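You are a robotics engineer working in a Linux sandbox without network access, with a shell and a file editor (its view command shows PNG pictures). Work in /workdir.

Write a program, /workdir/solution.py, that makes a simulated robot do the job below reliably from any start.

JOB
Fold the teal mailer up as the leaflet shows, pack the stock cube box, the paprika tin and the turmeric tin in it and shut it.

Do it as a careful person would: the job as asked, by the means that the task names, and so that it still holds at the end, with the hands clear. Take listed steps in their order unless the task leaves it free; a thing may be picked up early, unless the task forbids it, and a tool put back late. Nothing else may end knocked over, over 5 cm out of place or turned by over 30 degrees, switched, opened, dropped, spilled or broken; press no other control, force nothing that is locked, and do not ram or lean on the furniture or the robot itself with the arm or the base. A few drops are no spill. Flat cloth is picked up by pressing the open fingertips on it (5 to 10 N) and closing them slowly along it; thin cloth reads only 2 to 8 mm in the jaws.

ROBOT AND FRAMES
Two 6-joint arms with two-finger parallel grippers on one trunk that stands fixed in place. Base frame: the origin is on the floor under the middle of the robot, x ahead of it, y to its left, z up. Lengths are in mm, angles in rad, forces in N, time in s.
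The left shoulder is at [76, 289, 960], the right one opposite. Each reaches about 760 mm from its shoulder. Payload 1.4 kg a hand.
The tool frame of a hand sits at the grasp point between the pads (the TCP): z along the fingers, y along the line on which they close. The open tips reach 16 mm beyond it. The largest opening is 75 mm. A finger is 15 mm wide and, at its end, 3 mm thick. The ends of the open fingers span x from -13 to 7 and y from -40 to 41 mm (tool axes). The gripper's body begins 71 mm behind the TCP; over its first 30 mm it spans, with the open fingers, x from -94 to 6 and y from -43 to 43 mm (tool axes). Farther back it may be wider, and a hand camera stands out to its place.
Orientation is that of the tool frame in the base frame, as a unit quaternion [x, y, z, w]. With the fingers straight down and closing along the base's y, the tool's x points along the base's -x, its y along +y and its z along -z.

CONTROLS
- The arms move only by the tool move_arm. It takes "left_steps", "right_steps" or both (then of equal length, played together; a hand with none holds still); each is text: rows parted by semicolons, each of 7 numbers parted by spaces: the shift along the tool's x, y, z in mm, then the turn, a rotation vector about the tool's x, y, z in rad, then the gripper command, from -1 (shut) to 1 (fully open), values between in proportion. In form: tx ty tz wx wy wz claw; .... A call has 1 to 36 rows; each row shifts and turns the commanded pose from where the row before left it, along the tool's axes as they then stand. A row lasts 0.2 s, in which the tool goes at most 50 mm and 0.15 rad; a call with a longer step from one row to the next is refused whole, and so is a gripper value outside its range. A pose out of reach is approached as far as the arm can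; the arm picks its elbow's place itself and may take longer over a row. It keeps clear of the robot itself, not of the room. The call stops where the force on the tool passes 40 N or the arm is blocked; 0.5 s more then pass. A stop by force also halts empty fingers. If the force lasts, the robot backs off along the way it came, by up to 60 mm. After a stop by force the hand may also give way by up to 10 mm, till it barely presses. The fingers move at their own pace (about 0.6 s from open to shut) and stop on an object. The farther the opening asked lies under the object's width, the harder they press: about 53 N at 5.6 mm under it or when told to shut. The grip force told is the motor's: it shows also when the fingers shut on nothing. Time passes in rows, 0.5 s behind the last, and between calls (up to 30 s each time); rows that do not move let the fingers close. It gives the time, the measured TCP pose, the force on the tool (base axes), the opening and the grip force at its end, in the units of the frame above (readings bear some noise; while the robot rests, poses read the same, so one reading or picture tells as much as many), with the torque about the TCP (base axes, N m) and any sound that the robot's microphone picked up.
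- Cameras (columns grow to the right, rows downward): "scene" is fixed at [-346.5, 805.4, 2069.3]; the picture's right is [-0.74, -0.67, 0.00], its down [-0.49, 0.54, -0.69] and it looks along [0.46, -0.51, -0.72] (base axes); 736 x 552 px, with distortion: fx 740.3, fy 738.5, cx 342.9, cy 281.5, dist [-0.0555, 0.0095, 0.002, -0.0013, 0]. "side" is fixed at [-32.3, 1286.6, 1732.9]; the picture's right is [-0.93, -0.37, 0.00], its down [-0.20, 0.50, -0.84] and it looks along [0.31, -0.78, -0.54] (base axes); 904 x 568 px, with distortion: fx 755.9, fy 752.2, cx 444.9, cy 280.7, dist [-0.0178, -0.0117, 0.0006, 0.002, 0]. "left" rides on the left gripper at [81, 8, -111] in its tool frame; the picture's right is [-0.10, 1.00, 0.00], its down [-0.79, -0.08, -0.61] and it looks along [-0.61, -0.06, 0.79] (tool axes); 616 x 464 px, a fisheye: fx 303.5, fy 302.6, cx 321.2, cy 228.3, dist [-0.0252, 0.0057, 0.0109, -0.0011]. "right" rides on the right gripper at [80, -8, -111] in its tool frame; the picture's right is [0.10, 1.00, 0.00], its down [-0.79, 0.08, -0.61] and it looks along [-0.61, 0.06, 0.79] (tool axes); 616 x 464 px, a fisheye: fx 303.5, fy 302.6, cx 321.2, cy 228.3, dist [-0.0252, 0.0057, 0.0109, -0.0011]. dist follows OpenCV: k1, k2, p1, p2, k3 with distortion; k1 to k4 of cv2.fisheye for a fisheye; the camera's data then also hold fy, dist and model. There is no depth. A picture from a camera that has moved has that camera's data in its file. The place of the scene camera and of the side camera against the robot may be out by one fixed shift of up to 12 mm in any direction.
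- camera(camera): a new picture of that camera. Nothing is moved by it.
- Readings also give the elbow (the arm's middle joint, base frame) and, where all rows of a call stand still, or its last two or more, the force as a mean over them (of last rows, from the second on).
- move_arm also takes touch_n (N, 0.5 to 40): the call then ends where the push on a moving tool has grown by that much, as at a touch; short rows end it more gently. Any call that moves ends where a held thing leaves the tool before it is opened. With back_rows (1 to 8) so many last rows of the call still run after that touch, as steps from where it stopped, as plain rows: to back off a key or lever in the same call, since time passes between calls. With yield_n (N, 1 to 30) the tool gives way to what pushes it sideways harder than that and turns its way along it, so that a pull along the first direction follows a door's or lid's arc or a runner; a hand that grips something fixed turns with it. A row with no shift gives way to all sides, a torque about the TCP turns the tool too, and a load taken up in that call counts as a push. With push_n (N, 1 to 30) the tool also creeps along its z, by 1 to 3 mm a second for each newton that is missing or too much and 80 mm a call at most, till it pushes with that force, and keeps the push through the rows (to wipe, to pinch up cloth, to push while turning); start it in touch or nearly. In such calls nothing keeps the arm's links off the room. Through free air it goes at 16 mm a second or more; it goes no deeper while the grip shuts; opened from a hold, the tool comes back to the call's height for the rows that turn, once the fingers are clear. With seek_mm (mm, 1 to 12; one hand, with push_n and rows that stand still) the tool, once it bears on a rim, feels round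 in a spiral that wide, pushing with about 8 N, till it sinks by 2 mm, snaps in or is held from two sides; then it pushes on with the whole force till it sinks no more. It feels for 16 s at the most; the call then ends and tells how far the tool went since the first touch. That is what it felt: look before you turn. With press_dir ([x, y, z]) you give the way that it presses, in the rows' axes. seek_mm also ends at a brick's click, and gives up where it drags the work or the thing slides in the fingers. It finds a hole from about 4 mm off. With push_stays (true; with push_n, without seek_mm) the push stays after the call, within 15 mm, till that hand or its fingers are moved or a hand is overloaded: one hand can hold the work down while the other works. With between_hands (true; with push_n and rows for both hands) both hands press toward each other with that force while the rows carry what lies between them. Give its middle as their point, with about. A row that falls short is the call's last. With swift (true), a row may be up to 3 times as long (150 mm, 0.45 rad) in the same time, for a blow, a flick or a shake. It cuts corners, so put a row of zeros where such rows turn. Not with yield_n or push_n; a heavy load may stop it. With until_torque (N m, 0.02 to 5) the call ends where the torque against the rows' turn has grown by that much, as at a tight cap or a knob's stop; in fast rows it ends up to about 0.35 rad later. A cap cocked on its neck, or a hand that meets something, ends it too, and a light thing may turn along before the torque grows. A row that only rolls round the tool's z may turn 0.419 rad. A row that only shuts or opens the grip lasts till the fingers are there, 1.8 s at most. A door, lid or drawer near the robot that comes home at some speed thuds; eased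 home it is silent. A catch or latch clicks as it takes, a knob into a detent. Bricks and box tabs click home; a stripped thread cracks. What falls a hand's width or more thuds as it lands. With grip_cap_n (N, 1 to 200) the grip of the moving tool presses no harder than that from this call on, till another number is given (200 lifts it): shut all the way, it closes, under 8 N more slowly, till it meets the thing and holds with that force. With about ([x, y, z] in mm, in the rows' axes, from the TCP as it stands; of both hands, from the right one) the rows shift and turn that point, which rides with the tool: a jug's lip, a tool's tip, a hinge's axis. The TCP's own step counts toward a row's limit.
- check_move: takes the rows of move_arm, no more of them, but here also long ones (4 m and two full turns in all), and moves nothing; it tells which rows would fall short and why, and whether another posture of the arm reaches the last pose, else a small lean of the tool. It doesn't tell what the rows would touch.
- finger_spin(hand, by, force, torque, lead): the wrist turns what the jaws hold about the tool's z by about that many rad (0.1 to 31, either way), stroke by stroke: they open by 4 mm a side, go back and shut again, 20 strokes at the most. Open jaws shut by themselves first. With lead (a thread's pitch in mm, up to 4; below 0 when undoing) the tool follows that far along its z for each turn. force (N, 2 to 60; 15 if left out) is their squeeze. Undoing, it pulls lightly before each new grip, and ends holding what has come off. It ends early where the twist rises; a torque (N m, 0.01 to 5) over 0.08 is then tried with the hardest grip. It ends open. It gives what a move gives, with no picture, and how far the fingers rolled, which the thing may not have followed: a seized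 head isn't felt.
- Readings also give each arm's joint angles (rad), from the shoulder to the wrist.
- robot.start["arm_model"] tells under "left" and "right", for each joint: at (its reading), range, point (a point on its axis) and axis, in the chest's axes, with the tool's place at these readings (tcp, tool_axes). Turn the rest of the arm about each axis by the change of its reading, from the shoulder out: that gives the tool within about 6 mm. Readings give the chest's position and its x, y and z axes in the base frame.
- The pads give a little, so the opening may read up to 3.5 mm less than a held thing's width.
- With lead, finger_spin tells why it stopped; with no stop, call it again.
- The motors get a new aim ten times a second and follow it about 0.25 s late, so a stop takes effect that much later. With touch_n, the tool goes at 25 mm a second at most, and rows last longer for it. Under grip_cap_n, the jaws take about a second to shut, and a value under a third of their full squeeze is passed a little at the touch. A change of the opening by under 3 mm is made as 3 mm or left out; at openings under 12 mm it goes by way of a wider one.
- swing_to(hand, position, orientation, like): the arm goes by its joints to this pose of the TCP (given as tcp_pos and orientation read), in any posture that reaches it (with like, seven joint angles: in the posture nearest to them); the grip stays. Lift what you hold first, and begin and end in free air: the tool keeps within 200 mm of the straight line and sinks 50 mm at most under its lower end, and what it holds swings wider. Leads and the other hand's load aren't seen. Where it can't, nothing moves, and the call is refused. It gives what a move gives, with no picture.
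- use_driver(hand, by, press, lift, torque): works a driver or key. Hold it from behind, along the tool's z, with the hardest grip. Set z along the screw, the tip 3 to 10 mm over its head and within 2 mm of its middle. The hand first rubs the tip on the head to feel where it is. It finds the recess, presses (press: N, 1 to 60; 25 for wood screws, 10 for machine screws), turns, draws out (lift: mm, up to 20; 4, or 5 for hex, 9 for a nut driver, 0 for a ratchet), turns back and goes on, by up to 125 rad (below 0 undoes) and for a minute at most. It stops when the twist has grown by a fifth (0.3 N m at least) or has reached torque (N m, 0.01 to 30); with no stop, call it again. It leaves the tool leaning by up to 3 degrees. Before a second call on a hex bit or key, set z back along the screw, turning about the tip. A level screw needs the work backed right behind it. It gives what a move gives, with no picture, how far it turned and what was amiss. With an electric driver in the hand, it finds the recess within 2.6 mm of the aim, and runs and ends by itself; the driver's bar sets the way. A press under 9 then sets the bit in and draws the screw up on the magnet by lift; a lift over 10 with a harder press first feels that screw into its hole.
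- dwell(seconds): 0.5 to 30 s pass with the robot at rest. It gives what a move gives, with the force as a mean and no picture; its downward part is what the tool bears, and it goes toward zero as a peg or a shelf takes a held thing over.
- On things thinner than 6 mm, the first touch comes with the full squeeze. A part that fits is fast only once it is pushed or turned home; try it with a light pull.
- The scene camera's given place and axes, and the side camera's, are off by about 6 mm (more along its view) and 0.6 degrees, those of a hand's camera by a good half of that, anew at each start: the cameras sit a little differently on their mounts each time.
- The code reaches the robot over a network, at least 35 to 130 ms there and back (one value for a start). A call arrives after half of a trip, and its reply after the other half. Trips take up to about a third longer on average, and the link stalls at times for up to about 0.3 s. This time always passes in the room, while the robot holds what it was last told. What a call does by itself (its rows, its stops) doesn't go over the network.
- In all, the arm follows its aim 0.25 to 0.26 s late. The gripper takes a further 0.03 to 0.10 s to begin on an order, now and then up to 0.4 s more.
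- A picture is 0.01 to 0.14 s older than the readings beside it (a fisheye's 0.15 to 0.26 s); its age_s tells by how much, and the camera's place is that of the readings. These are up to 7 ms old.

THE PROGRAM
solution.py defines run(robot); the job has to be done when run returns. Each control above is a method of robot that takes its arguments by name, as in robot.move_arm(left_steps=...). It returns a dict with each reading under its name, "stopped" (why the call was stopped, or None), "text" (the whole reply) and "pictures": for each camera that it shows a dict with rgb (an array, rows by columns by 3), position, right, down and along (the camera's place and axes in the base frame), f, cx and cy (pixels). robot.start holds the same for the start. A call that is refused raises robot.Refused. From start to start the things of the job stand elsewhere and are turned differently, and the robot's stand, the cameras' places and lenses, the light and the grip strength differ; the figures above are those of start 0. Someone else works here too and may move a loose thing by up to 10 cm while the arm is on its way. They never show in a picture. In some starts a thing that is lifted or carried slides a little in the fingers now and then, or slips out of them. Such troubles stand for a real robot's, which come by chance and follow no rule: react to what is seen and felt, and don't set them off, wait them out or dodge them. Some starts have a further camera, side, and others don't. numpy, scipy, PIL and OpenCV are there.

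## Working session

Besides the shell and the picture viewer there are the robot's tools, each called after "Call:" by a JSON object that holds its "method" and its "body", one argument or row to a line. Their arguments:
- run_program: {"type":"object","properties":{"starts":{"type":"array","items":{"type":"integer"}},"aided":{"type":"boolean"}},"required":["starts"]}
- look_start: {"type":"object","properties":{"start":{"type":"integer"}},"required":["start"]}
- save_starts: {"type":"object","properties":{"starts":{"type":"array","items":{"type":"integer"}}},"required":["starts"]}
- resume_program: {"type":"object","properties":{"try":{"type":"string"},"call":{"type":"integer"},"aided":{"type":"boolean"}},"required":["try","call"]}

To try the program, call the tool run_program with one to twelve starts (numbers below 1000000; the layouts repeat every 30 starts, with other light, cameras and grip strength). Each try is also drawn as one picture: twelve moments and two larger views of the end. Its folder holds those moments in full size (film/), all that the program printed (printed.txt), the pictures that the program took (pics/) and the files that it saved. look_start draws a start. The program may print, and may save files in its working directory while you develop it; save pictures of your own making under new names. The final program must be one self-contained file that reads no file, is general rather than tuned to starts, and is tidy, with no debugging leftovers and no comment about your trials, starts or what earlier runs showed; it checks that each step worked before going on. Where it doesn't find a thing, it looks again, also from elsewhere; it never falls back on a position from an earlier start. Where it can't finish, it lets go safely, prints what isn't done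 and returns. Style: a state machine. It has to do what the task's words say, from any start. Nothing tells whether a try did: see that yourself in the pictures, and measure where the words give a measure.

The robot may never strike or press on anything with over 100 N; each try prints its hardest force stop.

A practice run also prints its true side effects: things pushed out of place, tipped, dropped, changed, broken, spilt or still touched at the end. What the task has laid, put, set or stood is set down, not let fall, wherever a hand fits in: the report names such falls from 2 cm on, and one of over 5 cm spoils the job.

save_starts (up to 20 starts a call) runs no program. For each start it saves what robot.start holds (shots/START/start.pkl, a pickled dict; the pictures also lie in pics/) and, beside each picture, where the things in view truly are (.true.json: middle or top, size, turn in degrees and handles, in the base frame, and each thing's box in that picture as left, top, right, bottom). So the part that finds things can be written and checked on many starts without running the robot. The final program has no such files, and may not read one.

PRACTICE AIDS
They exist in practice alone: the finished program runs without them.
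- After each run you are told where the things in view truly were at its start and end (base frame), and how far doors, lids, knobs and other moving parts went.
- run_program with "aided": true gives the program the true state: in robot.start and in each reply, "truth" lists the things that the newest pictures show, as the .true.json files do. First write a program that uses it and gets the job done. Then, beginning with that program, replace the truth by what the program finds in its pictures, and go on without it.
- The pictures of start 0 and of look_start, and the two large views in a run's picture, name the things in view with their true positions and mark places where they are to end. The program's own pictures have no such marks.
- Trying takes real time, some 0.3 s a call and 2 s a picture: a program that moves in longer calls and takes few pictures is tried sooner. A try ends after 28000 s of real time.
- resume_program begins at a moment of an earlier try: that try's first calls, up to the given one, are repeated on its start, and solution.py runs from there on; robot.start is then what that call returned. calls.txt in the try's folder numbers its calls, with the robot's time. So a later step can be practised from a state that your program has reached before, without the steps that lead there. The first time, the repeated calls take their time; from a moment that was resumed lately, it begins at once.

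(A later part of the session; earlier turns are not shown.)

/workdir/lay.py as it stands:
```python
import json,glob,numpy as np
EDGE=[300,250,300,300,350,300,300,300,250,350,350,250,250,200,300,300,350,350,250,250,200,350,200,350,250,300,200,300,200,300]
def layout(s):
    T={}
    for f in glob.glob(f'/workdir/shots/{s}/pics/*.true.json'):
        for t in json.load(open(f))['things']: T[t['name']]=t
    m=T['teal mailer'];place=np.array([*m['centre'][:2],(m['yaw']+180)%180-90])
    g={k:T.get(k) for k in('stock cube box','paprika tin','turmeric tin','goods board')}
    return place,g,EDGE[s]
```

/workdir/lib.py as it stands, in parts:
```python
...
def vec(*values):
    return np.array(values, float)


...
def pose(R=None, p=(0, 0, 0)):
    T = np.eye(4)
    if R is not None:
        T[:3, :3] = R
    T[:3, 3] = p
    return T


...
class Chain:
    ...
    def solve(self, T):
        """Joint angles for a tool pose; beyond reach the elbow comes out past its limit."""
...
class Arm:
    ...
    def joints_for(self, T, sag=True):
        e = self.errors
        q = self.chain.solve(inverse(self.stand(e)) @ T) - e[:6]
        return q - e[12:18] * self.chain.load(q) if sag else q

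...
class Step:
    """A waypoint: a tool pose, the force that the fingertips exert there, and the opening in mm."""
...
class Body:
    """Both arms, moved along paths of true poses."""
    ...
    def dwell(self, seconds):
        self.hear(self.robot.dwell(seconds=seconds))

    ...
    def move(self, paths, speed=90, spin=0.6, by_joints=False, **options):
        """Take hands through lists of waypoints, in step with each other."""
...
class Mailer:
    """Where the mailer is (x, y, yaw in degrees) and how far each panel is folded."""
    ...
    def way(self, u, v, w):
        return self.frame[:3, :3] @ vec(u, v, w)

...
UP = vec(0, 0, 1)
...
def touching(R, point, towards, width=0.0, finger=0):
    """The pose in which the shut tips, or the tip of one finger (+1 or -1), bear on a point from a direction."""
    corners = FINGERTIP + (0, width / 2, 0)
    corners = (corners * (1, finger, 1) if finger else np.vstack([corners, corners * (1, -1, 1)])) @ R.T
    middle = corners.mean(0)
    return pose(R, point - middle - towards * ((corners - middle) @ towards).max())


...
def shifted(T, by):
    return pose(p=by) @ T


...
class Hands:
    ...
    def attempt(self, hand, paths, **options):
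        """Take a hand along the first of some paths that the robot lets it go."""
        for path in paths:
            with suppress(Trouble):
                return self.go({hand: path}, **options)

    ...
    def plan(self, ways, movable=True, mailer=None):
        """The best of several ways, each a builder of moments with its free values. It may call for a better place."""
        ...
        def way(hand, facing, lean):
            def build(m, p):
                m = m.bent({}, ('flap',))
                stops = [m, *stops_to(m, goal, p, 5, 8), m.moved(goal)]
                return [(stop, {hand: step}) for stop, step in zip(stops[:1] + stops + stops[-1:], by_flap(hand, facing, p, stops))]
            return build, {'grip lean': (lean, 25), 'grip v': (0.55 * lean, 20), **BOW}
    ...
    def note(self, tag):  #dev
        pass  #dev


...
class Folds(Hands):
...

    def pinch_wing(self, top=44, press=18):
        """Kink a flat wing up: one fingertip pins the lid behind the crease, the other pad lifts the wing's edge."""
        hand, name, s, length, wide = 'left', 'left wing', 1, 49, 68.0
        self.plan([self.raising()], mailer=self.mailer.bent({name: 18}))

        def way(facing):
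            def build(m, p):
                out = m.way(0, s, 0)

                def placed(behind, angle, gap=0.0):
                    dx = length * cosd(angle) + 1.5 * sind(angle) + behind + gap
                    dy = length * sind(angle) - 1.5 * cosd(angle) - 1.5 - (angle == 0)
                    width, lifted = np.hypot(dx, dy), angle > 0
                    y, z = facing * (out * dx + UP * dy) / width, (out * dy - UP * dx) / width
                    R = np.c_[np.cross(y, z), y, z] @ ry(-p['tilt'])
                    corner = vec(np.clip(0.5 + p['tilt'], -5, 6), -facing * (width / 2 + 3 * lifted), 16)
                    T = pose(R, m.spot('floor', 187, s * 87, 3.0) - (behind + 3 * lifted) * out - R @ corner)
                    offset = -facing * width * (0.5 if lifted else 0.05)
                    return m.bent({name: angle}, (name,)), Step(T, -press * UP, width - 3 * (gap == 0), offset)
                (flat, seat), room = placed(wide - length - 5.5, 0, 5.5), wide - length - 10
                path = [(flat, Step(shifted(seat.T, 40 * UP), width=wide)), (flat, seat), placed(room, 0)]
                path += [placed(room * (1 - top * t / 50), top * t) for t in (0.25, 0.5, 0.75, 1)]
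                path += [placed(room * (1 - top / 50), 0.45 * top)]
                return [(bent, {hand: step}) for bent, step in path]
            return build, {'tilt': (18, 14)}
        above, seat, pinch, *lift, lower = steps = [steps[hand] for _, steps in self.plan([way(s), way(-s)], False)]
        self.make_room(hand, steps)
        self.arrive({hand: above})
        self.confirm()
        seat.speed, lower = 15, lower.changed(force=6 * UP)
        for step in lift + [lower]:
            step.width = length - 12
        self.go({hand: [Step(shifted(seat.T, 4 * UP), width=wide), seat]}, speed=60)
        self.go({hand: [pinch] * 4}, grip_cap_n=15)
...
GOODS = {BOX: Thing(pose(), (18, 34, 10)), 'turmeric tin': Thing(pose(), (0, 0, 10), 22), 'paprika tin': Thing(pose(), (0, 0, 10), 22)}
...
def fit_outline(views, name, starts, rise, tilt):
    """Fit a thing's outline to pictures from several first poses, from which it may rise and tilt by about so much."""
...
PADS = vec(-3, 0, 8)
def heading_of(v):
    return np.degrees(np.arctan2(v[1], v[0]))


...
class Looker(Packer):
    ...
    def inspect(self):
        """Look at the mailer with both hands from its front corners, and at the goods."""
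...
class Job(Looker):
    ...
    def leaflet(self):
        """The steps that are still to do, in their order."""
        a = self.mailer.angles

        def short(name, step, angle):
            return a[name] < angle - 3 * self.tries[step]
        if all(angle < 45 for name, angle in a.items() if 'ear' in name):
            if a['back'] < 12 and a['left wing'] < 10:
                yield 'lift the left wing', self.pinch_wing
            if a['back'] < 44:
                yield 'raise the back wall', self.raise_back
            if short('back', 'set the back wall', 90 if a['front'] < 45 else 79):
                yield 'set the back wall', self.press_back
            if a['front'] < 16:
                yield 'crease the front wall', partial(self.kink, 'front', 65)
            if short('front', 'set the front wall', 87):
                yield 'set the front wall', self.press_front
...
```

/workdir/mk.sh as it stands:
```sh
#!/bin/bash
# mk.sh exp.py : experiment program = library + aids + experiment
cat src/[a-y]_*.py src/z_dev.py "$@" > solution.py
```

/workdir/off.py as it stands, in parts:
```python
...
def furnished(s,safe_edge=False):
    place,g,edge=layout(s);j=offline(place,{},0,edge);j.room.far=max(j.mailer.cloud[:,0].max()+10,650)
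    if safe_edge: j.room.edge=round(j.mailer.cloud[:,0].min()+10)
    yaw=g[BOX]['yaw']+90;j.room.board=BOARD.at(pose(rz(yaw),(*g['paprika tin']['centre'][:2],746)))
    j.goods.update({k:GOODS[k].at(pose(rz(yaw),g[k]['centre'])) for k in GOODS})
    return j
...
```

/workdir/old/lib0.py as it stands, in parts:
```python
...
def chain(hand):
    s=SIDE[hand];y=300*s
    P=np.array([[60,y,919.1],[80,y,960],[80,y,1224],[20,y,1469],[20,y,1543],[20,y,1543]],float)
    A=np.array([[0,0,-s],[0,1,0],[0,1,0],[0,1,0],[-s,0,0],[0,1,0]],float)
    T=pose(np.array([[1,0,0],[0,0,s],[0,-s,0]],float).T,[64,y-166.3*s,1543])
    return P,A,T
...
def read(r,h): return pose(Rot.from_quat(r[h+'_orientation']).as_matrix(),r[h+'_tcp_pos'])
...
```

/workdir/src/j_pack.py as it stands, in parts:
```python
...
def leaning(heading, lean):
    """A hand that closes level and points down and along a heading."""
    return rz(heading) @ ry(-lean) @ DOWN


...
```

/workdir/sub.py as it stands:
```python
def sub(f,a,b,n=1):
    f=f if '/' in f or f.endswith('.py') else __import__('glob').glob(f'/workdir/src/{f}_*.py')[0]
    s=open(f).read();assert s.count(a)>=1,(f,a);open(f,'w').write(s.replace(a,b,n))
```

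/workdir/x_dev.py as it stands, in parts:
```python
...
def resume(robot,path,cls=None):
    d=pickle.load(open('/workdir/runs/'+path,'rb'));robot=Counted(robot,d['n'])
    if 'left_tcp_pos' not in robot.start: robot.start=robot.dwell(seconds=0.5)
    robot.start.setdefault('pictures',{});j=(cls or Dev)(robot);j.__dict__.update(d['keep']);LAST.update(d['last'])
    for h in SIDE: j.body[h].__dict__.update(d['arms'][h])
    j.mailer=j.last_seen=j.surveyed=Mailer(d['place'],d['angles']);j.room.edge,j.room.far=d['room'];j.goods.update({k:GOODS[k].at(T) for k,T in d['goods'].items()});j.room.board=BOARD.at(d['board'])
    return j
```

```bash
cd /workdir; cut -c1-300 runs/105_start219/calls.txt; ls runs/105_start219/pics; sed -n '715,730p' runs/104_start219/calls.txt; sed -n 114,204p src/a_geom.py
```

```text
1 3.2 s move_arm
2 6.3 s move_arm
3 6.4 s camera
4 7.8 s move_arm
5 8.0 s camera
6 9.5 s dwell
7 9.6 s camera
000_left.json
000_left.png
000_right.json
000_right.png
000_scene.json
000_scene.png
000_side.json
000_side.png
004_right.json
004_right.png
006_right.json
006_right.png
008_right.json
008_right.png
715 1412.5 s move_arm
716 1412.6 s camera
717 1414.2 s move_arm
718 1414.3 s camera
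719 1415.5 s move_arm
720 1418.8 s move_arm
721 1425.0 s move_arm
722 1425.8 s swing_to
723 1426.6 s swing_to
724 1426.7 s camera
725 1426.9 s camera
726 1427.0 s camera
727 1427.1 s camera
728 1438.1 s move_arm
729 1445.8 s move_arm
730 1445.9 s camera
TIP = vec(0, 0, 16)
LIMITS = np.array([[-2.583, 3.019], [-1.536, 2.059], [0.42, 3.054],
                   [-1.536, 1.536], [0.035, 3.107], [-2.059, 2.059]])
FRICTION = np.radians([0.22, 0.72, 0.42, 0.30, 0.38, 0.32])
STIFFNESS = vec(80, 80, 80, 40, 15, 15)
FLEX = np.radians([0.04, 0.04, 0.04, 0.3, 0.6, 0.6])


class Chain:
    """One arm as built: joint axes with all joints at zero, and both ways of solving it. Poses and joints may come in stacks."""

    def __init__(self, side):
        y = 300.0 * side
        self.side, self.most_give = side, 92.0
        self.shoulder = vec(60, y, 960)
        self.points = np.array([[60, y, 919], [80, y, 960], [80, y, 1224],
                                [20, y, 1469], [20, y, 1543], [20, y, 1543]])
        self.axes = np.array([[0, 0, -side], [0, 1, 0], [0, 1, 0],
                              [0, 1, 0], [-side, 0, 0], [0, 1, 0]], float)
        self.tool = pose(np.array([[1, 0, 0], [0, 0, -side], [0, side, 0]]),
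                         [64, y - 166.3 * side, 1543])
        self.twists = np.zeros((6, 4, 4))
        self.twists[:, :3, :3] = np.cross(np.eye(3), self.axes[:, None])
        self.twists[:, :3, 3] = np.cross(self.points, self.axes)

    def links(self, q):
        """How each link has moved from where it is with all joints at zero."""
        q = np.asarray(q).T[..., None, None]
        twists = self.twists if q.ndim == 3 else self.twists[:, None]
        return np.array(list(accumulate(np.eye(4) + np.sin(q) * twists + (1 - np.cos(q)) * (twists @ twists), np.matmul)))

    def forward(self, q):
        """The tool's pose, and a point on each joint's axis with its direction."""
        moved = self.links(q)
        R = np.moveaxis(moved, 0, -3)[..., :3, :]
        return (moved[5] @ self.tool, (R[..., :3] @ self.points[..., None])[..., 0] + R[..., 3],
                (R[..., :3] @ self.axes[..., None])[..., 0])

    def solve(self, T):
        """Joint angles for a tool pose; beyond reach the elbow comes out past its limit."""
        (x, y, z, _), upper, lower = T[..., :3, :].T, 264.0, 252.24
        wrist = (T[..., :3, 3] - self.shoulder).T - 44 * x - 166.3 * z
        heading = np.arctan2(wrist[1], wrist[0])
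        c, s = np.cos(heading), np.sin(heading)
        lean = np.arccos(np.clip(-self.side * (z[1] * c - z[0] * s), -1, 1))
        pitch = np.arctan2(z[0] * c + z[1] * s, z[2]) % (2 * np.pi)
        r, h = np.hypot(wrist[0], wrist[1]) - 20 - 74 * np.sin(pitch), wrist[2] - 74 * np.cos(pitch)
        cosine = (r * r + h * h - upper ** 2 - lower ** 2) / (2 * upper * lower)
        bend = np.arccos(np.clip(cosine, -1, 1)) + np.minimum(0, 1 - cosine)
        lift = np.arctan2(r, h) - np.arctan2(lower * np.sin(bend), upper + lower * np.cos(bend))
        elbow = bend + np.arctan2(60, 245)
        level = np.array([c * np.cos(pitch), s * np.cos(pitch), -np.sin(pitch)])
        roll = -self.side * np.arctan2(-(y * level).sum(0), (x * level).sum(0))
        return np.array([-self.side * heading, lift, elbow, pitch - lift - elbow, lean, roll]).T

    def reachable(self, q):
        """The tool's pose for joint angles. At full stretch it falls short; at other limits the fingertips stay and the hand turns."""
        T = self.forward(q)[0]
        tip = carry(T, TIP)
        for _ in range(3 * (leeway(q) < 0.01)):
            q = q + max(0, LIMITS[2, 0] + 0.01 - q[2]) * vec(0, -0.49, 1, -0.51, 0, 0)
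            T = self.forward(np.clip(q, *(LIMITS + (0.01, -0.01)).T))[0]
            q = self.solve(pose(p=tip - carry(T, TIP)) @ T)
        return T

    def load(self, q):
        """Roughly the torque of the arm's own weight on each joint, in N m."""
        T, points, axes = self.forward(q)
        masses = ((1, (points[1] + points[2]) / 2, 1.2), (2, (points[2] + points[3]) / 2, 0.9),
                  (3, points[4], 0.8), (5, carry(T, (-34, 0, -96)), 0.75))
        torque = np.zeros(6)
        for last, at, kg in masses:
            arm = at - points[:last + 1]
            a = axes[:last + 1]
            torque[:last + 1] += 0.00981 * kg * (a[:, 1] * arm[:, 0] - a[:, 0] * arm[:, 1])
        return torque

    def torques(self, q, push):
        """Joint torques for a force at the fingertips, whose fourth entry tells how far off their middle it acts.
        They are held down to what the soft joints give without the arm counting as blocked."""
        T, points, axes = self.forward(q)
        tip = carry(T, TIP) + T[..., :3, 1] * push[..., 3:]
        levers = np.cross(axes, tip[..., None, :] - points)
        torque = (levers * push[..., None, :3]).sum(-1) / 1000
        give = np.linalg.norm((levers * (torque * (1 / STIFFNESS + FLEX))[..., None]).sum(-2), axis=-1, keepdims=True)
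        return torque * self.most_give / np.maximum(give, self.most_give)


def leeway(q):
    """How far the nearest joint is from its limit, in rad."""
    return np.minimum(q - LIMITS[:, 0], LIMITS[:, 1] - q).min(-1)
```

```bash
cd /workdir; cat > x_far.py <<'EOF'
def run(robot):
    b=Body(robot);a=b['right'];name='turmeric tin';tin=vec(718,-133,762)
    def at(x,z=845,lean=46): return pose(leaning(14,lean),(x,-137+(x-700)/4,z))
    def state(tag): print(tag,'aim',np.round(a.chain.solve(a.sent),3)[1:4].tolist(),'q',np.round(a.q,3)[1:4].tolist(),'tcp',a.read[:3,3],'F',a.force,b.reading['stopped'] or '',round(b.reading['time_s'],1))
    def look(tag):
        v=b.look('right');s,T=fit_outline([v],name,[pose(p=tin+(x,0,z)) for x in(5,20) for z in(0,15,30,45)],20,3)
        print('     seen',f'{s:.2f} err',T[:3,3]-tin)
    def watch(tag):
        state(tag);look(tag)
        for k in range(3): b.dwell(0.5);state('   ')
        look(tag)
    b.move({'right':[Step(pose(leaning(14,45),(560,-170,900)),width=68.0)]*2},speed=200,by_joints=True)
    b.move({'right':[at(700)]*2},speed=170,by_joints=True);watch('first')
    for x,v in ((712,4),(700,4),(712,30),(700,30),(718,4),(705,4)):
        try: b.move({'right':[at(x)]*2},speed=v);watch(f'{x} at {v}')
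        except Trouble as t: print(t)
EOF
./mk.sh x_far.py
```

```text
(no output)
```

Call:
{"method": "run_program", "body": {
  "starts": [219],
  "aided": true
}}

```text
start 219: the program ran to its end; ended at 26 s after 25 calls; force stops 0; side effects: none; picture: runs/106_start219/film.png
truly, at the start (base frame, mm): teal mailer middle [472.0, 160.0, 741.0], turned -84.0 degrees; stock cube box middle [548.0, -142.0, 762.0], turned 93.0 degrees; teal mailer inside top [476.0, 160.0, 743.0], turned -84.0 degrees; paprika tin middle [633.0, -138.0, 762.0], turned 93.0 degrees; turmeric tin middle [718.0, -133.0, 762.0], turned 93.0 degrees; teal mailer front wall middle [385.0, 151.0, 741.0], turned to 0.0 degrees (shut 90.0, open 0.0); teal mailer right inner wall middle [493.0, -31.0, 741.0], turned to 0.0 degrees (shut 90.0, open 0.0); teal mailer left front ear middle [374.0, 271.0, 741.0], turned to -0.0 degrees (shut 90.0, open 0.0); teal mailer right front ear middle [399.0, 30.0, 741.0], turned to -0.0 degrees (shut 90.0, open 0.0); teal mailer right wall top middle [489.0, 1.0, 741.0], turned to 0.0 degrees (shut 90.0, open 0.0); teal mailer right outer wall middle [486.0, 33.0, 741.0], turned to -0.0 degrees (shut 90.0, open 0.0); teal mailer left outer wall middle [459.0, 287.0, 741.0], turned to -0.0 degrees (shut 90.0, open 0.0); teal mailer left wall top middle [456.0, 319.0, 741.0], turned to 0.0 degrees (shut 90.0, open 0.0); goods board middle [633.0, -138.0, 746.0], turned 93.0 degrees; teal mailer left inner wall middle [452.0, 351.0, 741.0], turned to 0.0 degrees (shut 90.0, open 0.0); teal mailer back wall middle [560.0, 169.0, 741.0], turned to -0.0 degrees (shut 90.0, open 0.0)
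truly, at the end (base frame, mm): teal mailer middle [472.0, 160.0, 741.0], turned -84.0 degrees; stock cube box middle [548.0, -142.0, 762.0], turned 93.0 degrees; teal mailer inside top [476.0, 160.0, 743.0], turned -84.0 degrees; paprika tin middle [633.0, -138.0, 762.0], turned 93.0 degrees; turmeric tin middle [718.0, -133.0, 762.0], turned 93.0 degrees; goods board middle [633.0, -138.0, 746.0], turned 93.0 degrees; teal mailer right lid wing middle [659.0, 71.0, 741.0], turned to 0.0 degrees (shut 90.0, open 0.0); red lead middle [706.0, -360.0, 743.0]; red plug middle [815.0, -323.0, 747.0], turned -90.0 degrees; teal mailer right back ear middle [571.0, 49.0, 741.0], turned to 0.0 degrees (shut 90.0, open 0.0); teal mailer right inner wall middle [493.0, -31.0, 741.0], turned to 0.0 degrees (shut 90.0, open 0.0); teal mailer right wall top middle [489.0, 1.0, 741.0], turned to 0.0 degrees (shut 90.0, open 0.0); teal mailer front wall middle [385.0, 151.0, 741.0], turned to 0.0 degrees (shut 90.0, open 0.0); teal mailer right outer wall middle [486.0, 33.0, 741.0], turned to -0.0 degrees (shut 90.0, open 0.0); red plug middle [815.0, -398.0, 747.0], turned -90.0 degrees; teal mailer left front ear middle [374.0, 271.0, 741.0], turned to -0.0 degrees (shut 90.0, open 0.0)
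truly, parts that move: teal mailer front wall turns from 90 (shut) to 0 (open) degrees: 0 at the start, 0 to 0 on the way, 0 at the end; teal mailer right inner wall turns from 90 (shut) to 0 (open) degrees: 0 at the start, 0 to 0 on the way, 0 at the end; teal mailer left front ear turns from 90 (shut) to 0 (open) degrees: -0 at the start, -0 to -0 on the way, -0 at the end; teal mailer right front ear turns from 90 (shut) to 0 (open) degrees: -0 at the start, -0 to -0 on the way, -0 at the end; teal mailer right wall top turns from 90 (shut) to 0 (open) degrees: 0 at the start, 0 to 0 on the way, 0 at the end; teal mailer right outer wall turns from 90 (shut) to 0 (open) degrees: -0 at the start, -0 to -0 on the way, -0 at the end; teal mailer left outer wall turns from 90 (shut) to 0 (open) degrees: -0 at the start, -0 to -0 on the way, -0 at the end; teal mailer left wall top turns from 90 (shut) to 0 (open) degrees: 0 at the start, 0 to 0 on the way, 0 at the end
first aim [1.214, 0.649, 0.486] q [1.194, 0.665, 0.478] tcp [ 699.5 -137.   846.7] F [-15.5  -4.9  -0.1]  6.3
     seen 1.00 err [24.2  8.1 33.1]
    aim [1.214, 0.649, 0.486] q [1.194, 0.656, 0.478] tcp [ 701.1 -136.4  849.9] F [-14.2  -3.1   0.1]  7.7
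    aim [1.214, 0.649, 0.486] q [1.196, 0.656, 0.478] tcp [ 701.2 -136.5  849.9] F [-13.7  -3.5  -1.5]  8.8
    aim [1.214, 0.649, 0.486] q [1.196, 0.654, 0.478] tcp [ 701.3 -136.5  849.9] F [-14.1  -4.3   0. ]  9.9
     seen 1.00 err [15.7  5.1 14.1]
the right hand cannot reach [ 712. -134.  845.]
700 at 4 aim [1.214, 0.649, 0.486] q [1.196, 0.654, 0.478] tcp [ 701.3 -136.5  849.9] F [-13.1  -3.3  -0.5]  11.3
     seen 1.00 err [16.1  5.3 13.8]
    aim [1.214, 0.649, 0.486] q [1.196, 0.654, 0.478] tcp [ 701.4 -136.6  849.9] F [-13.1  -3.2   0.6]  12.8
    aim [1.214, 0.649, 0.486] q [1.196, 0.654, 0.478] tcp [ 701.4 -136.6  849.9] F [-13.   -3.7  -0.6]  13.9
    aim [1.214, 0.649, 0.486] q [1.196, 0.653, 0.478] tcp [ 701.5 -136.6  849.9] F [-12.7  -3.1   0. ]  15.0
     seen 1.00 err [15.8  5.4 14.5]
the right hand cannot reach [ 712. -134.  845.]
700 at 30 aim [1.214, 0.649, 0.486] q [1.196, 0.653, 0.478] tcp [ 701.5 -136.6  849.9] F [-11.3  -2.7   0.9]  16.3
     seen 1.00 err [16.   5.4 14.4]
    aim [1.214, 0.649, 0.486] q [1.197, 0.653, 0.478] tcp [ 701.6 -136.7  849.9] F [-12.5  -2.9  -0.8]  17.7
    aim [1.214, 0.649, 0.486] q [1.197, 0.653, 0.48] tcp [ 701.6 -136.7  849.9] F [-12.1  -2.5  -0.1]  18.9
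    aim [1.214, 0.649, 0.486] q [1.197, 0.653, 0.48] tcp [ 702.  -136.9  849.7] F [-11.6  -3.    0.3]  20.0
     seen 1.00 err [14.9  5.2 13.5]
the right hand cannot reach [ 718. -132.  845.]
705 at 4 aim [1.269, 0.54, 0.541] q [1.251, 0.548, 0.536] tcp [ 705.4 -136.1  848. ] F [-12.6  -3.2  -0.1]  22.5
     seen 1.00 err [20.8  7.1 15.7]
    aim [1.269, 0.54, 0.541] q [1.251, 0.546, 0.536] tcp [ 705.5 -136.1  848.1] F [-12.1  -2.4  -0.3]  24.0
    aim [1.269, 0.54, 0.541] q [1.251, 0.546, 0.536] tcp [ 705.5 -136.1  848.1] F [-12.2  -2.4  -0.2]  25.1
    aim [1.269, 0.54, 0.541] q [1.251, 0.546, 0.536] tcp [ 705.6 -136.1  848.2] F [-11.8  -2.2  -0.8]  26.2
     seen 1.00 err [21.9  7.5 16.1]
```

```bash
cd /workdir; cat /tmp/t3.py | head -30; sed -n 95,266p src/f_room.py; ls runs/104_start227/ck* runs/104_start219/ck* | tail -12
```

```text
exec(open('/workdir/off.py').read())
for s in map(int,sys.argv[1:]):
    j=furnished(s);j.mailer=Mailer((420,110,5)).bent(OPEN);j.may_move=False
    order=sorted(GOODS,key=lambda n:np.linalg.norm(j.goods[n].T[:3,3]-j.body['right'].chain.shoulder))
    k=0
    for n in order[:2]:
        slot=(31,0) if n==BOX else (-17,30-60*k);k+=n!=BOX
        j.goods[n]=GOODS[n].at(j.mailer.frame@pose(p=(*slot,13)))
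    print(s,order[2],attempt(j,lambda j:j.pack(order[2])),worst(j.room,j.moments,9),[round(j.body['right'].joints_for(m[1]['right'].T)[2],2) for m in j.moments[:3]])
    """The misfit of a value that lies x spreads from the usual."""
    return x * np.sqrt(0.25 + x * x / 4)


class Blocked(Trouble):
    """A hand finds no way to a place."""


class Thing:
    """An upright prism: the pose of its middle, its half sizes, and a radius by which its outline is rounded out."""

    def __init__(self, T, half, radius=0.0):
        self.T, self.half, self.radius = T, vec(*half), radius

    def at(self, T):
        return Thing(T, self.half, self.radius)

    def gap_in_plan(self, points):
        d = np.abs((points[..., :2] - self.T[:2, 3]) @ self.T[:2, :2]) - self.half[:2]
        return outside(d[..., 0], d[..., 1]) - self.radius

    def gap(self, points):
        return outside(self.gap_in_plan(points), np.abs(points[..., 2] - self.T[2, 3]) - self.half[2])


class Room:
    """What the arms have to keep clear of: the leaflet beyond far, the table from its edge on, and the things on it."""

    def __init__(self, body):
        self.body = body
        self.edge, self.far = 0.0, 900.0
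        self.board, self.goods, self.in_hand = None, {}, None

    @property
    def things(self):
        return [thing for name, thing in (('board', self.board), *self.goods.items()) if thing and name != self.in_hand]

    def gaps(self, hand, T, q, width, mailers, ease):
        """For a stack of poses the margins in mm (joint limits, trunk, leaflet, table, mailer, things), and the arm's balls."""
        centres = balls(self.body[hand].chain, q, width)
        card = [min(gap_to_points(T[k], width[k], m.cloud, ease) - 1.5,
                    (distances(centres[k, -11:], m.tall) - RADII[-11:, None]).min(initial=25)) for k, m in enumerate(mailers)]
        skin = on_hand(T, width, np.vstack([FINGERTIP, FINGER_SKIN]), np.vstack([PALM, CAMERA]))
        things = np.min([thing.gap(skin).min(1) for thing in self.things] + [np.full(len(T), 25.0)], 0)
        leaflet = (self.far + 0.4 * (centres[..., 2] - TABLE) - centres[..., 0] - RADII).min(1) + 5
        table = on_hand(T, width, FINGER[4:], np.vstack([PALM, CAMERA]))[..., 2].min(1) - TABLE - 3
        return np.c_[gap_to_limits(q), gap_to_trunk(centres), leaflet, table, card, things], centres

    def ordered(self, hand, steps):
        """The arm's balls at the poses that are commanded for steps, which is what the robot's own guard goes by."""
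        arm = self.body[hand]
        q = arm.joints_for(np.array([step.T for step in steps]), False)
        q = q + arm.chain.torques(q, np.array([step.push for step in steps])) * (1 / STIFFNESS + FLEX)
        return balls(arm.chain, q, np.array([step.width for step in steps]))

    def standing(self, hand):
        """The balls of an arm at rest: where it is, and where it is commanded to be."""
        arm = self.body[hand]
        return balls(arm.chain, np.array([arm.aim, arm.chain.solve(arm.sent)]), np.full(2, arm.width))

    def berth(self, mailer):
        """How well the mailer lies: on the table, and clear of the leaflet and of the board."""
        if mailer.berth is None:
            points = mailer.bent({}).cloud[::2]
            low = points[points[:, 2] < TABLE + 45]
            mailer.berth = min(mailer.place[0] - self.edge - 32, self.far + 8 - points[:, 0].max(),
                               mailer.place[1] - self.board.T[1, 3] - 60, self.board.gap_in_plan(low).min() - 8)
        return mailer.berth

    def margins(self, moments):
        """A row of margins for each moment, which is a mailer and the steps that one hand or both are at."""
        out, both, arms = np.full((len(moments), 16), 25.0), [len(steps) == 2 for _, steps in moments], []
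        for column, hand in zip((0, 7), SIDE):
            rows = [k for k, (_, steps) in enumerate(moments) if hand in steps]
            if rows:
                steps = [moments[k][1][hand] for k in rows]
                T, width = np.array([step.T for step in steps]), np.array([step.width for step in steps])
                gaps, centres = self.gaps(hand, T, self.body[hand].joints_for(T, False), width, [moments[k][0] for k in rows], 20.0)
                orders, tips = self.ordered(hand, steps), carry(T, TIP)
                gaps[:, 1] = np.minimum(gaps[:, 1], gap_to_trunk(orders))
                pressing = np.array([step.push[2] < -max(4, np.hypot(*step.push[:2])) for step in steps])
                out[rows, column:column + 7] = np.c_[gaps, np.where(pressing, tips[:, 0] - self.edge - 4, 25)]
                arms.append(np.array([centres, orders])[:, np.take(both, rows)])
        if any(both):
            out[both, 14] = gap_between(*arms).min(0) - 8
        out[:, 15] = [self.berth(mailer) for mailer, _ in moments]
        return out

    def best(self, build, free, first=None, tries=4, slack=0.0, enough=5.0):
        """Choose free values, given as (usual, spread), so that the moments built from them keep clear.
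        The mailer's berth is allowed some slack. Gives a cost, the hands' least margin and the values."""
        (usual, spread), rng = np.array(list(free.values()), float).T, np.random.default_rng(0)

        def tried(x):
            margins = self.margins(list(build(dict(zip(free, usual + spread * x)))))
            margins[:, -1] += slack
            tight = np.maximum(0, 14 - margins.ravel()) / 7
            misfit = np.r_[strangeness(x), tight * (0.25 + 0.5 * tight) * (4 / (3 + len(margins))) ** 0.5]
            return misfit @ misfit, margins[:, :-1].min(), x, misfit

        def descend(x):
            now, damping, stalls = tried(x), 0.3, 0
            while now[0] > 0.3 and stalls < 2:
                before, _, x, misfit = now
                steps = rng.choice((-0.08, 0.08), len(x))
                slopes = np.array([tried(x + dx)[3] - misfit for dx in np.diag(steps)]) / steps[:, None]
                for _ in range(4):
                    trial = tried(x - capped(np.linalg.solve(slopes @ slopes.T + damping * np.eye(len(x)), slopes @ misfit), 1.5))
                    if trial[0] < before:
                        now, damping = trial, damping / 2.5
                        break
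                    damping = min(5 * damping, 100)
                stalls += now[0] > 0.96 * before
            return now
        found = descend(([(first or {}).get(key, value[0]) for key, value in free.items()] - usual) / spread)
        for _ in range(tries - 1):
            if found[0] > enough:
                found = min(found, descend(0.6 * found[2] + 0.7 * rng.normal(size=len(free))), key=lambda end: end[0])
        return found[0], found[1], dict(zip(free, usual + spread * found[2]))

    def route(self, hand, goal, width, mailer, load=0.0):
        """Poses by which a hand, with a load of some radius, gets to a goal by its joints: trees grow from both ends till they meet."""
        arm, other, rng = self.body[hand], self.standing(OTHER[hand]), np.random.default_rng(0)
        ends = np.array([arm.aim, arm.joints_for(goal)])
        sag = [end - arm.joints_for(arm.true_pose(end, np.zeros(6)), False) for end in ends]

        def placed(q):
            return arm.true_pose(q, np.zeros(6))

        def margins(q):
            T, found = arm.stand(arm.errors) @ arm.chain.forward(q + arm.errors[:6] - np.mean(sag, 0))[0], []
            for opening in {round(width / 4) * 4, round(arm.width / 4) * 4}:
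                gaps, centres = self.gaps(hand, T, q, np.full(len(q), opening), [mailer] * len(q), 0.0)
                if load:
                    gaps[:, 4] = np.minimum(gaps[:, 4], distances(T[:, :3, 3], mailer.cloud).min(1) - load)
                    gaps[:, 5] = np.min([gaps[:, 5]] + [thing.gap(T[:, :3, 3]) - load for thing in self.things], 0)
                found.append(np.c_[gaps, gap_between(centres[:, None], other) - 6])
            return np.min(found, 0)
        at_ends, wanted = margins(ends) - 2, CLEARANCE

        def reach(a, b):
            count = 1 + int(np.abs(b - a).max() / 0.05)
            for first in range(0, count, 12):
                q = a + (b - a) * np.arange(first + 1, min(first + 12, count) + 1)[:, None] / count
                eased = [least + REGAINED * np.maximum(0, np.abs(q - end).max(1)[:, None] - EXCUSED) for end, least in zip(ends, at_ends)]
                blocked = (margins(q) < np.minimum(wanted, np.minimum(*eased))).any(1)
                if blocked.any():
                    return (first + blocked.argmax()) / count
            return 1.0
        trees, path = ([[ends[0]]], [[ends[1]]]), list(ends) if reach(*ends) == 1 else None
        for attempt in range(0 if path else 900):
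            k, wanted = attempt % 2, CLEARANCE * 0.6 ** (attempt // 200)
            branch = trees[k][int(len(trees[k]) * rng.random() ** 0.6)]
            T = placed(branch[-1])
            R = between(T[:3, :3], placed(ends[1 - k])[:3, :3], rng.uniform(-0.5, 0.6))
            q = arm.joints_for(pose(R, T[:3, 3] + rng.normal(size=3) * 70 + (0, 40 * SIDE[hand], 40)))
            if len(branch) == 1 and attempt % 6 < 4:
                q = arm.joints_for(pose(T[:3, :3], T[:3, 3] + rng.normal(size=3) * 15 + rng.random(2) @ [-90 * T[:3, 2], (0, 0, 90)]))
            q = branch[-1] + reach(branch[-1], q) * (q - branch[-1])
            if np.abs(q - branch[-1]).max() > 0.08:
                trees[k].append(branch + [q])
                near = min(trees[1 - k], key=lambda way: np.linalg.norm(way[-1] - q))
                if reach(q, near[-1]) == 1:
                    path = (branch + [q] + near[::-1])[::1 - 2 * k]
                    break
        if path is None:
            raise Blocked(f'no clear way for the {hand} hand')
        vias, i = [], 0
        while i < len(path) - 1:
            i = next(n for n in range(len(path) - 1, i, -1) if n == i + 1 or reach(path[i], path[n]) == 1)
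            vias.append(placed(path[i]))
        return vias[:-1] + [goal]
runs/104_start219/ck_0690.pkl
runs/104_start219/ck_0715.pkl
runs/104_start219/ck_0729.pkl
runs/104_start219/ck_0746.pkl
runs/104_start219/ck_0760.pkl
runs/104_start219/ck_0775.pkl
runs/104_start219/ck_0789.pkl
runs/104_start227/ck_0066.pkl
runs/104_start227/ck_0085.pkl
runs/104_start227/ck_0104.pkl
runs/104_start227/ck_0123.pkl
runs/104_start227/ck_0142.pkl
```

```bash
cd /workdir; cat > /tmp/e3.py <<'EOF'
exec(open('/workdir/sub.py').read())
sub('h','def pinch_wing(self, top=44, press=18):','def pinch_wing(self, dip, top=44, press=18):')
sub('h','''the other pad lifts the wing's edge."""''','''the other pad, dipped lower, lifts the wing's edge."""''')
sub('h','- 1.5 - (angle == 0)','- 1.5 - dip * (angle == 0)')
sub('m',"yield 'lift the left wing', self.pinch_wing","yield 'lift the left wing', partial(self.pinch_wing, (1, 1, 4, 7)[self.tries['lift the left wing'] % 4])")
EOF
python3 /tmp/e3.py; cat > e2.py <<'EOF'
def run(robot):
    j=resume(robot,'104_start227/ck_0066.pkl');j.record=False;j.may_move=False
    for dip in (3,5,7,-1):
        j.note(f'DIP {dip}')
        j.pinch_wing(dip);j.inspect()
        if j.mailer.angles['left wing']>10: break
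    j.log.close();print(open('log.txt').read())
EOF
./mk.sh x_dev.py e2.py; cat off.py | head -40; cat > /tmp/t5.py <<'EOF'
exec(open('/workdir/off.py').read())
for s in range(30):
    j=furnished(s);sh=j.body['right'].chain.shoulder;arm=j.body['right']
    name=max(GOODS,key=lambda n:np.linalg.norm((j.goods[n].T[:3,3]-sh)[:2]));c=j.goods[name].T[:3,3];r=np.linalg.norm((c-sh)[:2]);rad=heading_of(c-sh)
    q=lambda L:arm.joints_for(pose(leaning(rad,L),c+(0,0,45))@pose(p=-PADS))[2]
    P=touching(leaning(rad,53),c+(0,0,10),-UP)
    print(s,name[:4],round(r),'rad',round(rad),'yaw',round(heading_of(j.goods[name].T[:3,0])),f'{q(33):.2f} {q(46):.2f} press {arm.joints_for(shifted(P,30*UP))[2]:.2f} {arm.joints_for(P)[2]:.2f}','mailer',j.mailer.place)
EOF
cat src/[a-y]_*.py > lib.py; python3 /tmp/t5.py | sort -k3 -n | tail -12
```

```text
exec(open('/workdir/lib.py').read());exec(open('/workdir/src/z_dev.py').read());exec(open('/workdir/lay.py').read())
import time
st=pickle.load(open('/workdir/shots/11/start.pkl','rb'))
class R_: start=st
class Planned(Exception): pass
class Off(Packer):
    quiet=False
    def note(s,t):
        if not s.quiet: print('  ',t,flush=True)
    def arrive(s,g): raise Planned
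    def make_room(s,*a): raise Planned
def offline(place,angles={},far=700,edge=250,cls=None):
    b=Body(R_);b.robot=None;j=(cls or Off)(b);j.mailer=Mailer(place).bent(angles);j.room.board=BOARD.at(pose(p=(500,-500,746)));j.room.far=far;j.room.edge=edge
    for h in SIDE: b[h].aim=b[h].chain.solve(pose(DOWN,(270,450*SIDE[h],950)));b[h].width=0
    return j
def attempt(j,op):
    try: op(j)
    except Planned: return 'ok'
    except Misplaced as e: return e.args[0]
    except Trouble as e: return str(e)
KINDS=[f'{h}:{n}' for h in 'lr' for n in 'joint trunk easel table card things edge'.split()]+['arms','berth']
def worst(room,M,below=9):
    g=room.margins(list(M));return ' '.join(f'{n}={v:.0f}@{i}' for n,v,i in zip(KINDS,g.min(0),g.argmin(0)) if v<below)
def ways_of(j,op):
    got=[]
    def grab(ways,*a,**k): got.extend(ways);raise Planned
    j.plan=grab;attempt(j,op);del j.plan;return got
def tune(op,angles,place,loose=(80,150,40),options=None,start={},wide=1.5,far=700,edge=250,tries=8,tag=''):
    j=offline(place,angles,far,edge);m=j.mailer
    for k,(build,free) in enumerate(ways_of(j,op)):
        if options and k not in options: continue
        f={n:(start.get(n,a),b*wide) for n,(a,b) in free.items()};f.update({n:(a,max(b,1e-3)) for n,a,b in zip(('x','y','yaw'),place,loose)})
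        made=lambda p:build(m.moved([p['x'],p['y'],p['yaw']]),p);t=time.time()
        c,g,p=j.room.best(made,f,tries=tries,enough=1.0);j.moments=list(made(p))
        print(f'{tag} way{k} cost {c:.1f} m{g:.1f} {time.time()-t:.0f}s',' '.join(f'{n}={v:.0f}' for n,v in p.items()),'|',worst(j.room,j.moments),flush=True)
    return j
def show(j,idx,out='/tmp/plan.png'): draw([j.moments[i] for i in idx],out)
WALLS={'front':89,'back':89,'left wing':22,**{f'{h} {e} ear':-30 for h in SIDE for e in('front','back')}};EARS={**WALLS,**{f'{h} {e} ear':86 for h in SIDE for e in('front','back')}}
def rolled(h): return {h+' outer':90,h+' top':80,h+' inner':100,h+' front ear':90,h+' back ear':90}
TRAY={'front':90,'back':90,**rolled('left'),**rolled('right')};HALF={**EARS,'front':90,'back':90,**rolled('right')}
21 turm 579 rad 14 yaw 171 1.14 1.53 press 1.71 1.72 mailer [476. 171. -39.]
13 stoc 591 rad 25 yaw 10 1.03 1.45 press 1.64 1.65 mailer [337. 221. -25.]
3 stoc 593 rad 14 yaw 20 1.01 1.44 press 1.63 1.64 mailer [451. 131. -23.]
17 stoc 600 rad 3 yaw 36 0.94 1.40 press 1.59 1.60 mailer [449.   5.   4.]
4 stoc 617 rad 22 yaw 11 0.70 1.26 press 1.47 1.48 mailer [502. 274.  -5.]
27 stoc 619 rad 15 yaw 43 0.68 1.25 press 1.47 1.48 mailer [413. 109. -24.]
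23 stoc 624 rad 9 yaw 22 0.56 1.21 press 1.43 1.44 mailer [450. 177. -15.]
11 stoc 625 rad 5 yaw 19 0.55 1.20 press 1.42 1.43 mailer [364.  84.  -6.]
16 stoc 627 rad 17 yaw -11 0.49 1.19 press 1.41 1.42 mailer [491. 245.   2.]
1 turm 635 rad 15 yaw 180 0.21 1.12 press 1.35 1.36 mailer [408. 227.  -9.]
15 stoc 674 rad 21 yaw 37 -0.10 0.64 press 1.02 1.04 mailer [459. 252.   0.]
9 turm 679 rad 14 yaw -177 -0.14 0.52 press 0.97 0.98 mailer [472. 160.   6.]
```

Call:
{"method": "resume_program", "body": {
  "try": "104_start227",
  "call": 66,
  "aided": true
}}

```text
start 227: the program ran to its end; ended at 224 s after 76 calls; force stops 0; side effects: none; picture: runs/107_start227/film.png
truly, at the start (base frame, mm): teal mailer middle [449.0, 5.0, 741.0], turned -86.0 degrees; stock cube box middle [659.0, -268.0, 762.0], turned -54.0 degrees; teal mailer inside top [453.0, 6.0, 743.0], turned -86.0 degrees; paprika tin middle [590.0, -317.0, 762.0], turned -54.0 degrees; turmeric tin middle [521.0, -366.0, 762.0], turned -54.0 degrees; teal mailer front wall middle [362.0, -1.0, 741.0], turned to -0.0 degrees (shut 90.0, open 0.0); teal mailer left front ear middle [355.0, 120.0, 741.0], turned to -0.0 degrees (shut 90.0, open 0.0); teal mailer right front ear middle [371.0, -121.0, 741.0], turned to -0.0 degrees (shut 90.0, open 0.0); teal mailer left outer wall middle [441.0, 132.0, 741.0], turned to -0.0 degrees (shut 90.0, open 0.0); teal mailer left wall top middle [438.0, 165.0, 741.0], turned to 0.0 degrees (shut 90.0, open 0.0); teal mailer right outer wall middle [458.0, -122.0, 741.0], turned to -0.0 degrees (shut 90.0, open 0.0); teal mailer right inner wall middle [462.0, -186.0, 741.0], turned to 0.0 degrees (shut 90.0, open 0.0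); teal mailer left inner wall middle [436.0, 196.0, 741.0], turned to 0.0 degrees (shut 90.0, open 0.0); teal mailer right wall top middle [460.0, -154.0, 741.0], turned to 0.0 degrees (shut 90.0, open 0.0); teal mailer back wall middle [537.0, 11.0, 741.0], turned to -0.0 degrees (shut 90.0, open 0.0); teal mailer left back ear middle [528.0, 132.0, 741.0], turned to 0.0 degrees (shut 90.0, open 0.0)
truly, at the end (base frame, mm): teal mailer middle [459.0, 0.0, 742.0], turned -88.0 degrees; stock cube box middle [659.0, -268.0, 762.0], turned -54.0 degrees; teal mailer inside top [463.0, 0.0, 743.0], turned -88.0 degrees; paprika tin middle [590.0, -317.0, 762.0], turned -54.0 degrees; turmeric tin middle [521.0, -366.0, 762.0], turned -54.0 degrees; teal mailer right front ear middle [376.0, -123.0, 742.0], turned to 0.0 degrees (shut 90.0, open 0.0); teal mailer left front ear middle [369.0, 119.0, 742.0], turned to 0.0 degrees (shut 90.0, open 0.0); teal mailer right outer wall middle [463.0, -127.0, 742.0], turned to -0.0 degrees (shut 90.0, open 0.0); teal mailer left outer wall middle [455.0, 128.0, 742.0], turned to 0.0 degrees (shut 90.0, open 0.0); teal mailer front wall middle [371.0, -2.0, 742.0], turned to -0.0 degrees (shut 90.0, open 0.0); teal mailer right wall top middle [463.0, -159.0, 742.0], turned to 0.0 degrees (shut 90.0, open 0.0); teal mailer left wall top middle [454.0, 160.0, 742.0], turned to -0.0 degrees (shut 90.0, open 0.0); teal mailer right inner wall middle [464.0, -191.0, 742.0], turned to -0.0 degrees (shut 90.0, open 0.0); teal mailer left inner wall middle [454.0, 192.0, 742.0], turned to -0.0 degrees (shut 90.0, open 0.0); teal mailer right back ear middle [549.0, -118.0, 742.0], turned to 0.0 degrees (shut 90.0, open 0.0); teal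 mailer left back ear middle [542.0, 124.0, 742.0], turned to 0.2 degrees (shut 90.0, open 0.0)
truly, parts that move: teal mailer front wall turns from 90 (shut) to 0 (open) degrees: -0 at the start, -0 to -0 on the way, -0 at the end; teal mailer left front ear turns from 90 (shut) to 0 (open) degrees: -0 at the start, -0 to -0 on the way, 0 at the end; teal mailer right front ear turns from 90 (shut) to 0 (open) degrees: -0 at the start, -0 to -0 on the way, 0 at the end; teal mailer left outer wall turns from 90 (shut) to 0 (open) degrees: -0 at the start, -0 to -0 on the way, 0 at the end; teal mailer left wall top turns from 90 (shut) to 0 (open) degrees: 0 at the start, 0 to 0 on the way, -0 at the end; teal mailer right outer wall turns from 90 (shut) to 0 (open) degrees: -0 at the start, -0 to -0 on the way, -0 at the end; teal mailer right inner wall turns from 90 (shut) to 0 (open) degrees: 0 at the start, 0 to 0 on the way, -0 at the end; teal mailer left inner wall turns from 90 (shut) to 0 (open) degrees: 0 at the start, 0 to 0 on the way, -0 at the end
  DIP 3 M(449,5,4)
  plan 0.3 m6.5 108 41 30 186 32 5 12 91 -46 -19
  plan 4.8 m4.5 43
  confirmed 0.80 [1.4 -0.4 0.3]
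  shut w56.9 M(449,5,742,4)
  lifted w36.7 M(454,5,742,4)
  judged 0.80 M(453,3,742,3)
  SEEN (452.8,10.1,3.5) F=1 lid=1 flap=-2 eRF=1 eLB=1 eRB=2 oR=1 wL=-1 ERR(1,-0,-0) 
  DIP 5
  plan 0.3 m6.5 108 42 30 186 32 5 12 91 -46 -19
  plan 6.6 m2.0 44
  confirmed 0.80 [1.2 0.3 0.3]
  shut w56.5
  lifted w37.3 M(459,2,742,3)
  judged 0.80 M(456,0,742,2)
  SEEN (455.6,7.9,3.1) F=2 lid=2 flap=-2 eRF=1 eLB=1 eRB=2 oR=1 wL=-1 ERR(0,1,0) 
  DIP 7
  plan 0.3 m6.6 108 42 30 186 32 5 12 91 -46 -19
  plan 8.8 m1.4 44
  confirmed 0.81 [0.9 -0.5 0.1]
  shut w56.3
  lifted w38.0 M(458,0,742,2)
  judged 0.80
  SEEN (457.2,7.0,2.8) F=1 B=-1 lid=2 flap=-2 eLB=1 eRB=2 oR=1 wL=-1 ERR(0,0,-0) 
  DIP -1
  plan 0.3 m6.7 108 42 30 186 32 5 12 91 -46 -19
  plan 6.7 m2.7 45
  confirmed 0.80 [1.3 -0.4 0.2]
  shut w54.9 M(459,0,742,2)
  lifted w38.3
  judged 0.81
  SEEN (458.0,8.2,2.4) F=1 lid=2 flap=-2 eLB=1 eRB=2 oR=1 ERR(-0,1,-0)
```

```bash
cd /workdir; cp bak/src_103/h_folds.py bak/src_103/m_job.py src/; cat > /tmp/e4.py <<'EOF'
exec(open('/workdir/sub.py').read())
sub('h',"return build, {'tilt': (18, 14)}","return build, {'tilt': (18, 10)}")
sub('h',"self.plan([way(s), way(-s)], False)]","self.plan([way(s), way(-s)])]")
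EOF
python3 /tmp/e4.py; cat src/[a-y]_*.py > lib.py; cat > /tmp/t6.py <<'EOF'
exec(open('/workdir/off.py').read())
cv2.setNumThreads(1)
class Q(Off):
    def note(s,t): s.said.append(t.replace('plan ',''))
Off=Q;Q.said=[]
for s in range(int(sys.argv[1]),30,2):
    j=furnished(s);j.__class__=Q;out=f'{s} {j.mailer.place}'
    for k in range(3):
        j.said=[];j.may_move=k<2;r=attempt(j,lambda j:j.pinch_wing())
        out+=' || '+' / '.join(' '.join(t.split()[:2]+(t.split()[2:] if len(t.split())<8 else [])) for t in j.said)
        if isinstance(r,str): out+=' '+r;break
        j.mailer=Mailer(r);out+=f' -> {np.round(r)}'
    print(out,flush=True)
EOF
time (python3 /tmp/t6.py 0 > /tmp/o0.txt &  python3 /tmp/t6.py 1 > /tmp/o1.txt; wait); sort -n /tmp/o0.txt /tmp/o1.txt
```

```text
0 [433. 108. -13.] || 1.5 m5.2 / 0.8 m8.9 29 ok
1 [408. 227.  -9.] || 2.3 m5.8 / 0.0 m11.1 19 ok
2 [439. 197.  10.] || 0.2 m6.5 / 0.2 m11.4 25 ok
3 [451. 131. -23.] || 20.4 m0.5 / there 0.3 -> [420.  86.   0.] || 0.2 m6.5 / 1.0 m9.2 30 ok
4 [502. 274.  -5.] || 264.6 m-18.1 / there 1.1 -> [408. 201.   4.] || 0.2 m6.5 / 0.0 m10.0 18 ok
5 [444. 105. -37.] || 16173.2 m-122.6 / there 0.2 -> [421.  57.   0.] || 0.2 m6.5 / 3.6 m0.1 32 ok
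6 [412.  79.   9.] || 0.3 m6.5 / 0.9 m9.0 30 ok
7 [440.  37.  22.] || 0.3 m6.5 / 6.8 m3.7 39 / there 4.5 m-2.6 21 409 141 2 ok
8 [376. 186.  -9.] || 0.4 m6.2 / 0.0 m14.4 18 ok
9 [472. 160.   6.] || 0.4 m6.1 / 3.3 m0.5 32 ok
10 [447. 109. -11.] || 1.9 m4.6 / 1.6 m7.9 32 ok
11 [364.  84.  -6.] || 0.3 m6.5 / 0.1 m9.4 21 ok
12 [429. 129. -30.] || 254.2 m-23.3 / there 0.3 -> [421.  84.   1.] || 0.2 m6.5 / 1.1 m9.0 31 ok
13 [337. 221. -25.] || 27.0 m-1.4 / there 2.4 -> [361. 224.  -1.] || 0.3 m6.5 / 0.0 m14.4 18 ok
14 [479. 175. -40.] || 2230.1 m-29.2 / there 0.3 -> [419. 101.   1.] || 0.2 m6.5 / 0.6 m9.2 28 ok
15 [459. 252.   0.] || 3.9 m4.6 / 0.4 m9.9 27 ok
16 [491. 245.   2.] || 1448.9 m-44.4 / there 1.7 -> [405. 221.   9.] || 0.2 m6.5 / 0.0 m14.4 18 ok
17 [449.   5.   4.] || 0.2 m6.5 / 14.7 m0.8 44 / there 4.5 m-2.6 21 409 141 2 -> [409. 141.   2.] || 0.2 m6.5 / 0.1 m11.5 23 ok
18 [374. 206. -15.] || 1.8 m4.9 / 0.0 m14.4 18 ok
19 [397. 197.  17.] || 0.6 m5.7 / 0.0 m14.4 18 ok
20 [403. 194.  47.] || 15.1 m-8.7 / there 0.9 -> [372.  99.  -1.] || 0.3 m6.4 / 0.3 m6.3 20 ok
21 [476. 171. -39.] || 5370.5 m-94.0 / there 0.7 -> [415. 172.   2.] || 0.2 m6.4 / 0.0 m11.4 22 ok
22 [338. 110. -40.] || 21.7 m-4.0 / there 1.2 -> [365.  85.  -0.] || 0.3 m6.4 / 0.1 m9.9 21 ok
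23 [450. 177. -15.] || 8.4 m1.7 / there 0.2 -> [421.  57.   0.] || 0.2 m6.5 / 3.6 m0.1 32 ok
24 [378.  61. -17.] || 0.4 m6.1 / 0.3 m9.3 25 ok
25 [436.  65.  -3.] || 0.5 m6.2 / 3.2 m6.0 35 ok
26 [318. -35.  -6.] || 4.9 m-4.4 / there 1.1 -> [363.  36.  -0.] || 0.3 m6.5 / 0.4 m10.1 27 ok
27 [413. 109. -24.] || 5.1 m4.4 / 1.4 m10.1 28 ok
28 [333. 170.   5.] || 4.2 m-1.5 / there 1.9 -> [366. 191.   0.] || 0.3 m6.5 / 0.0 m14.4 18 ok
29 [464. 185.  -8.] || 5.0 m2.7 / 1.1 m9.0 31 ok
real	0m56.194s
user	1m43.906s
sys	0m0.287s
```

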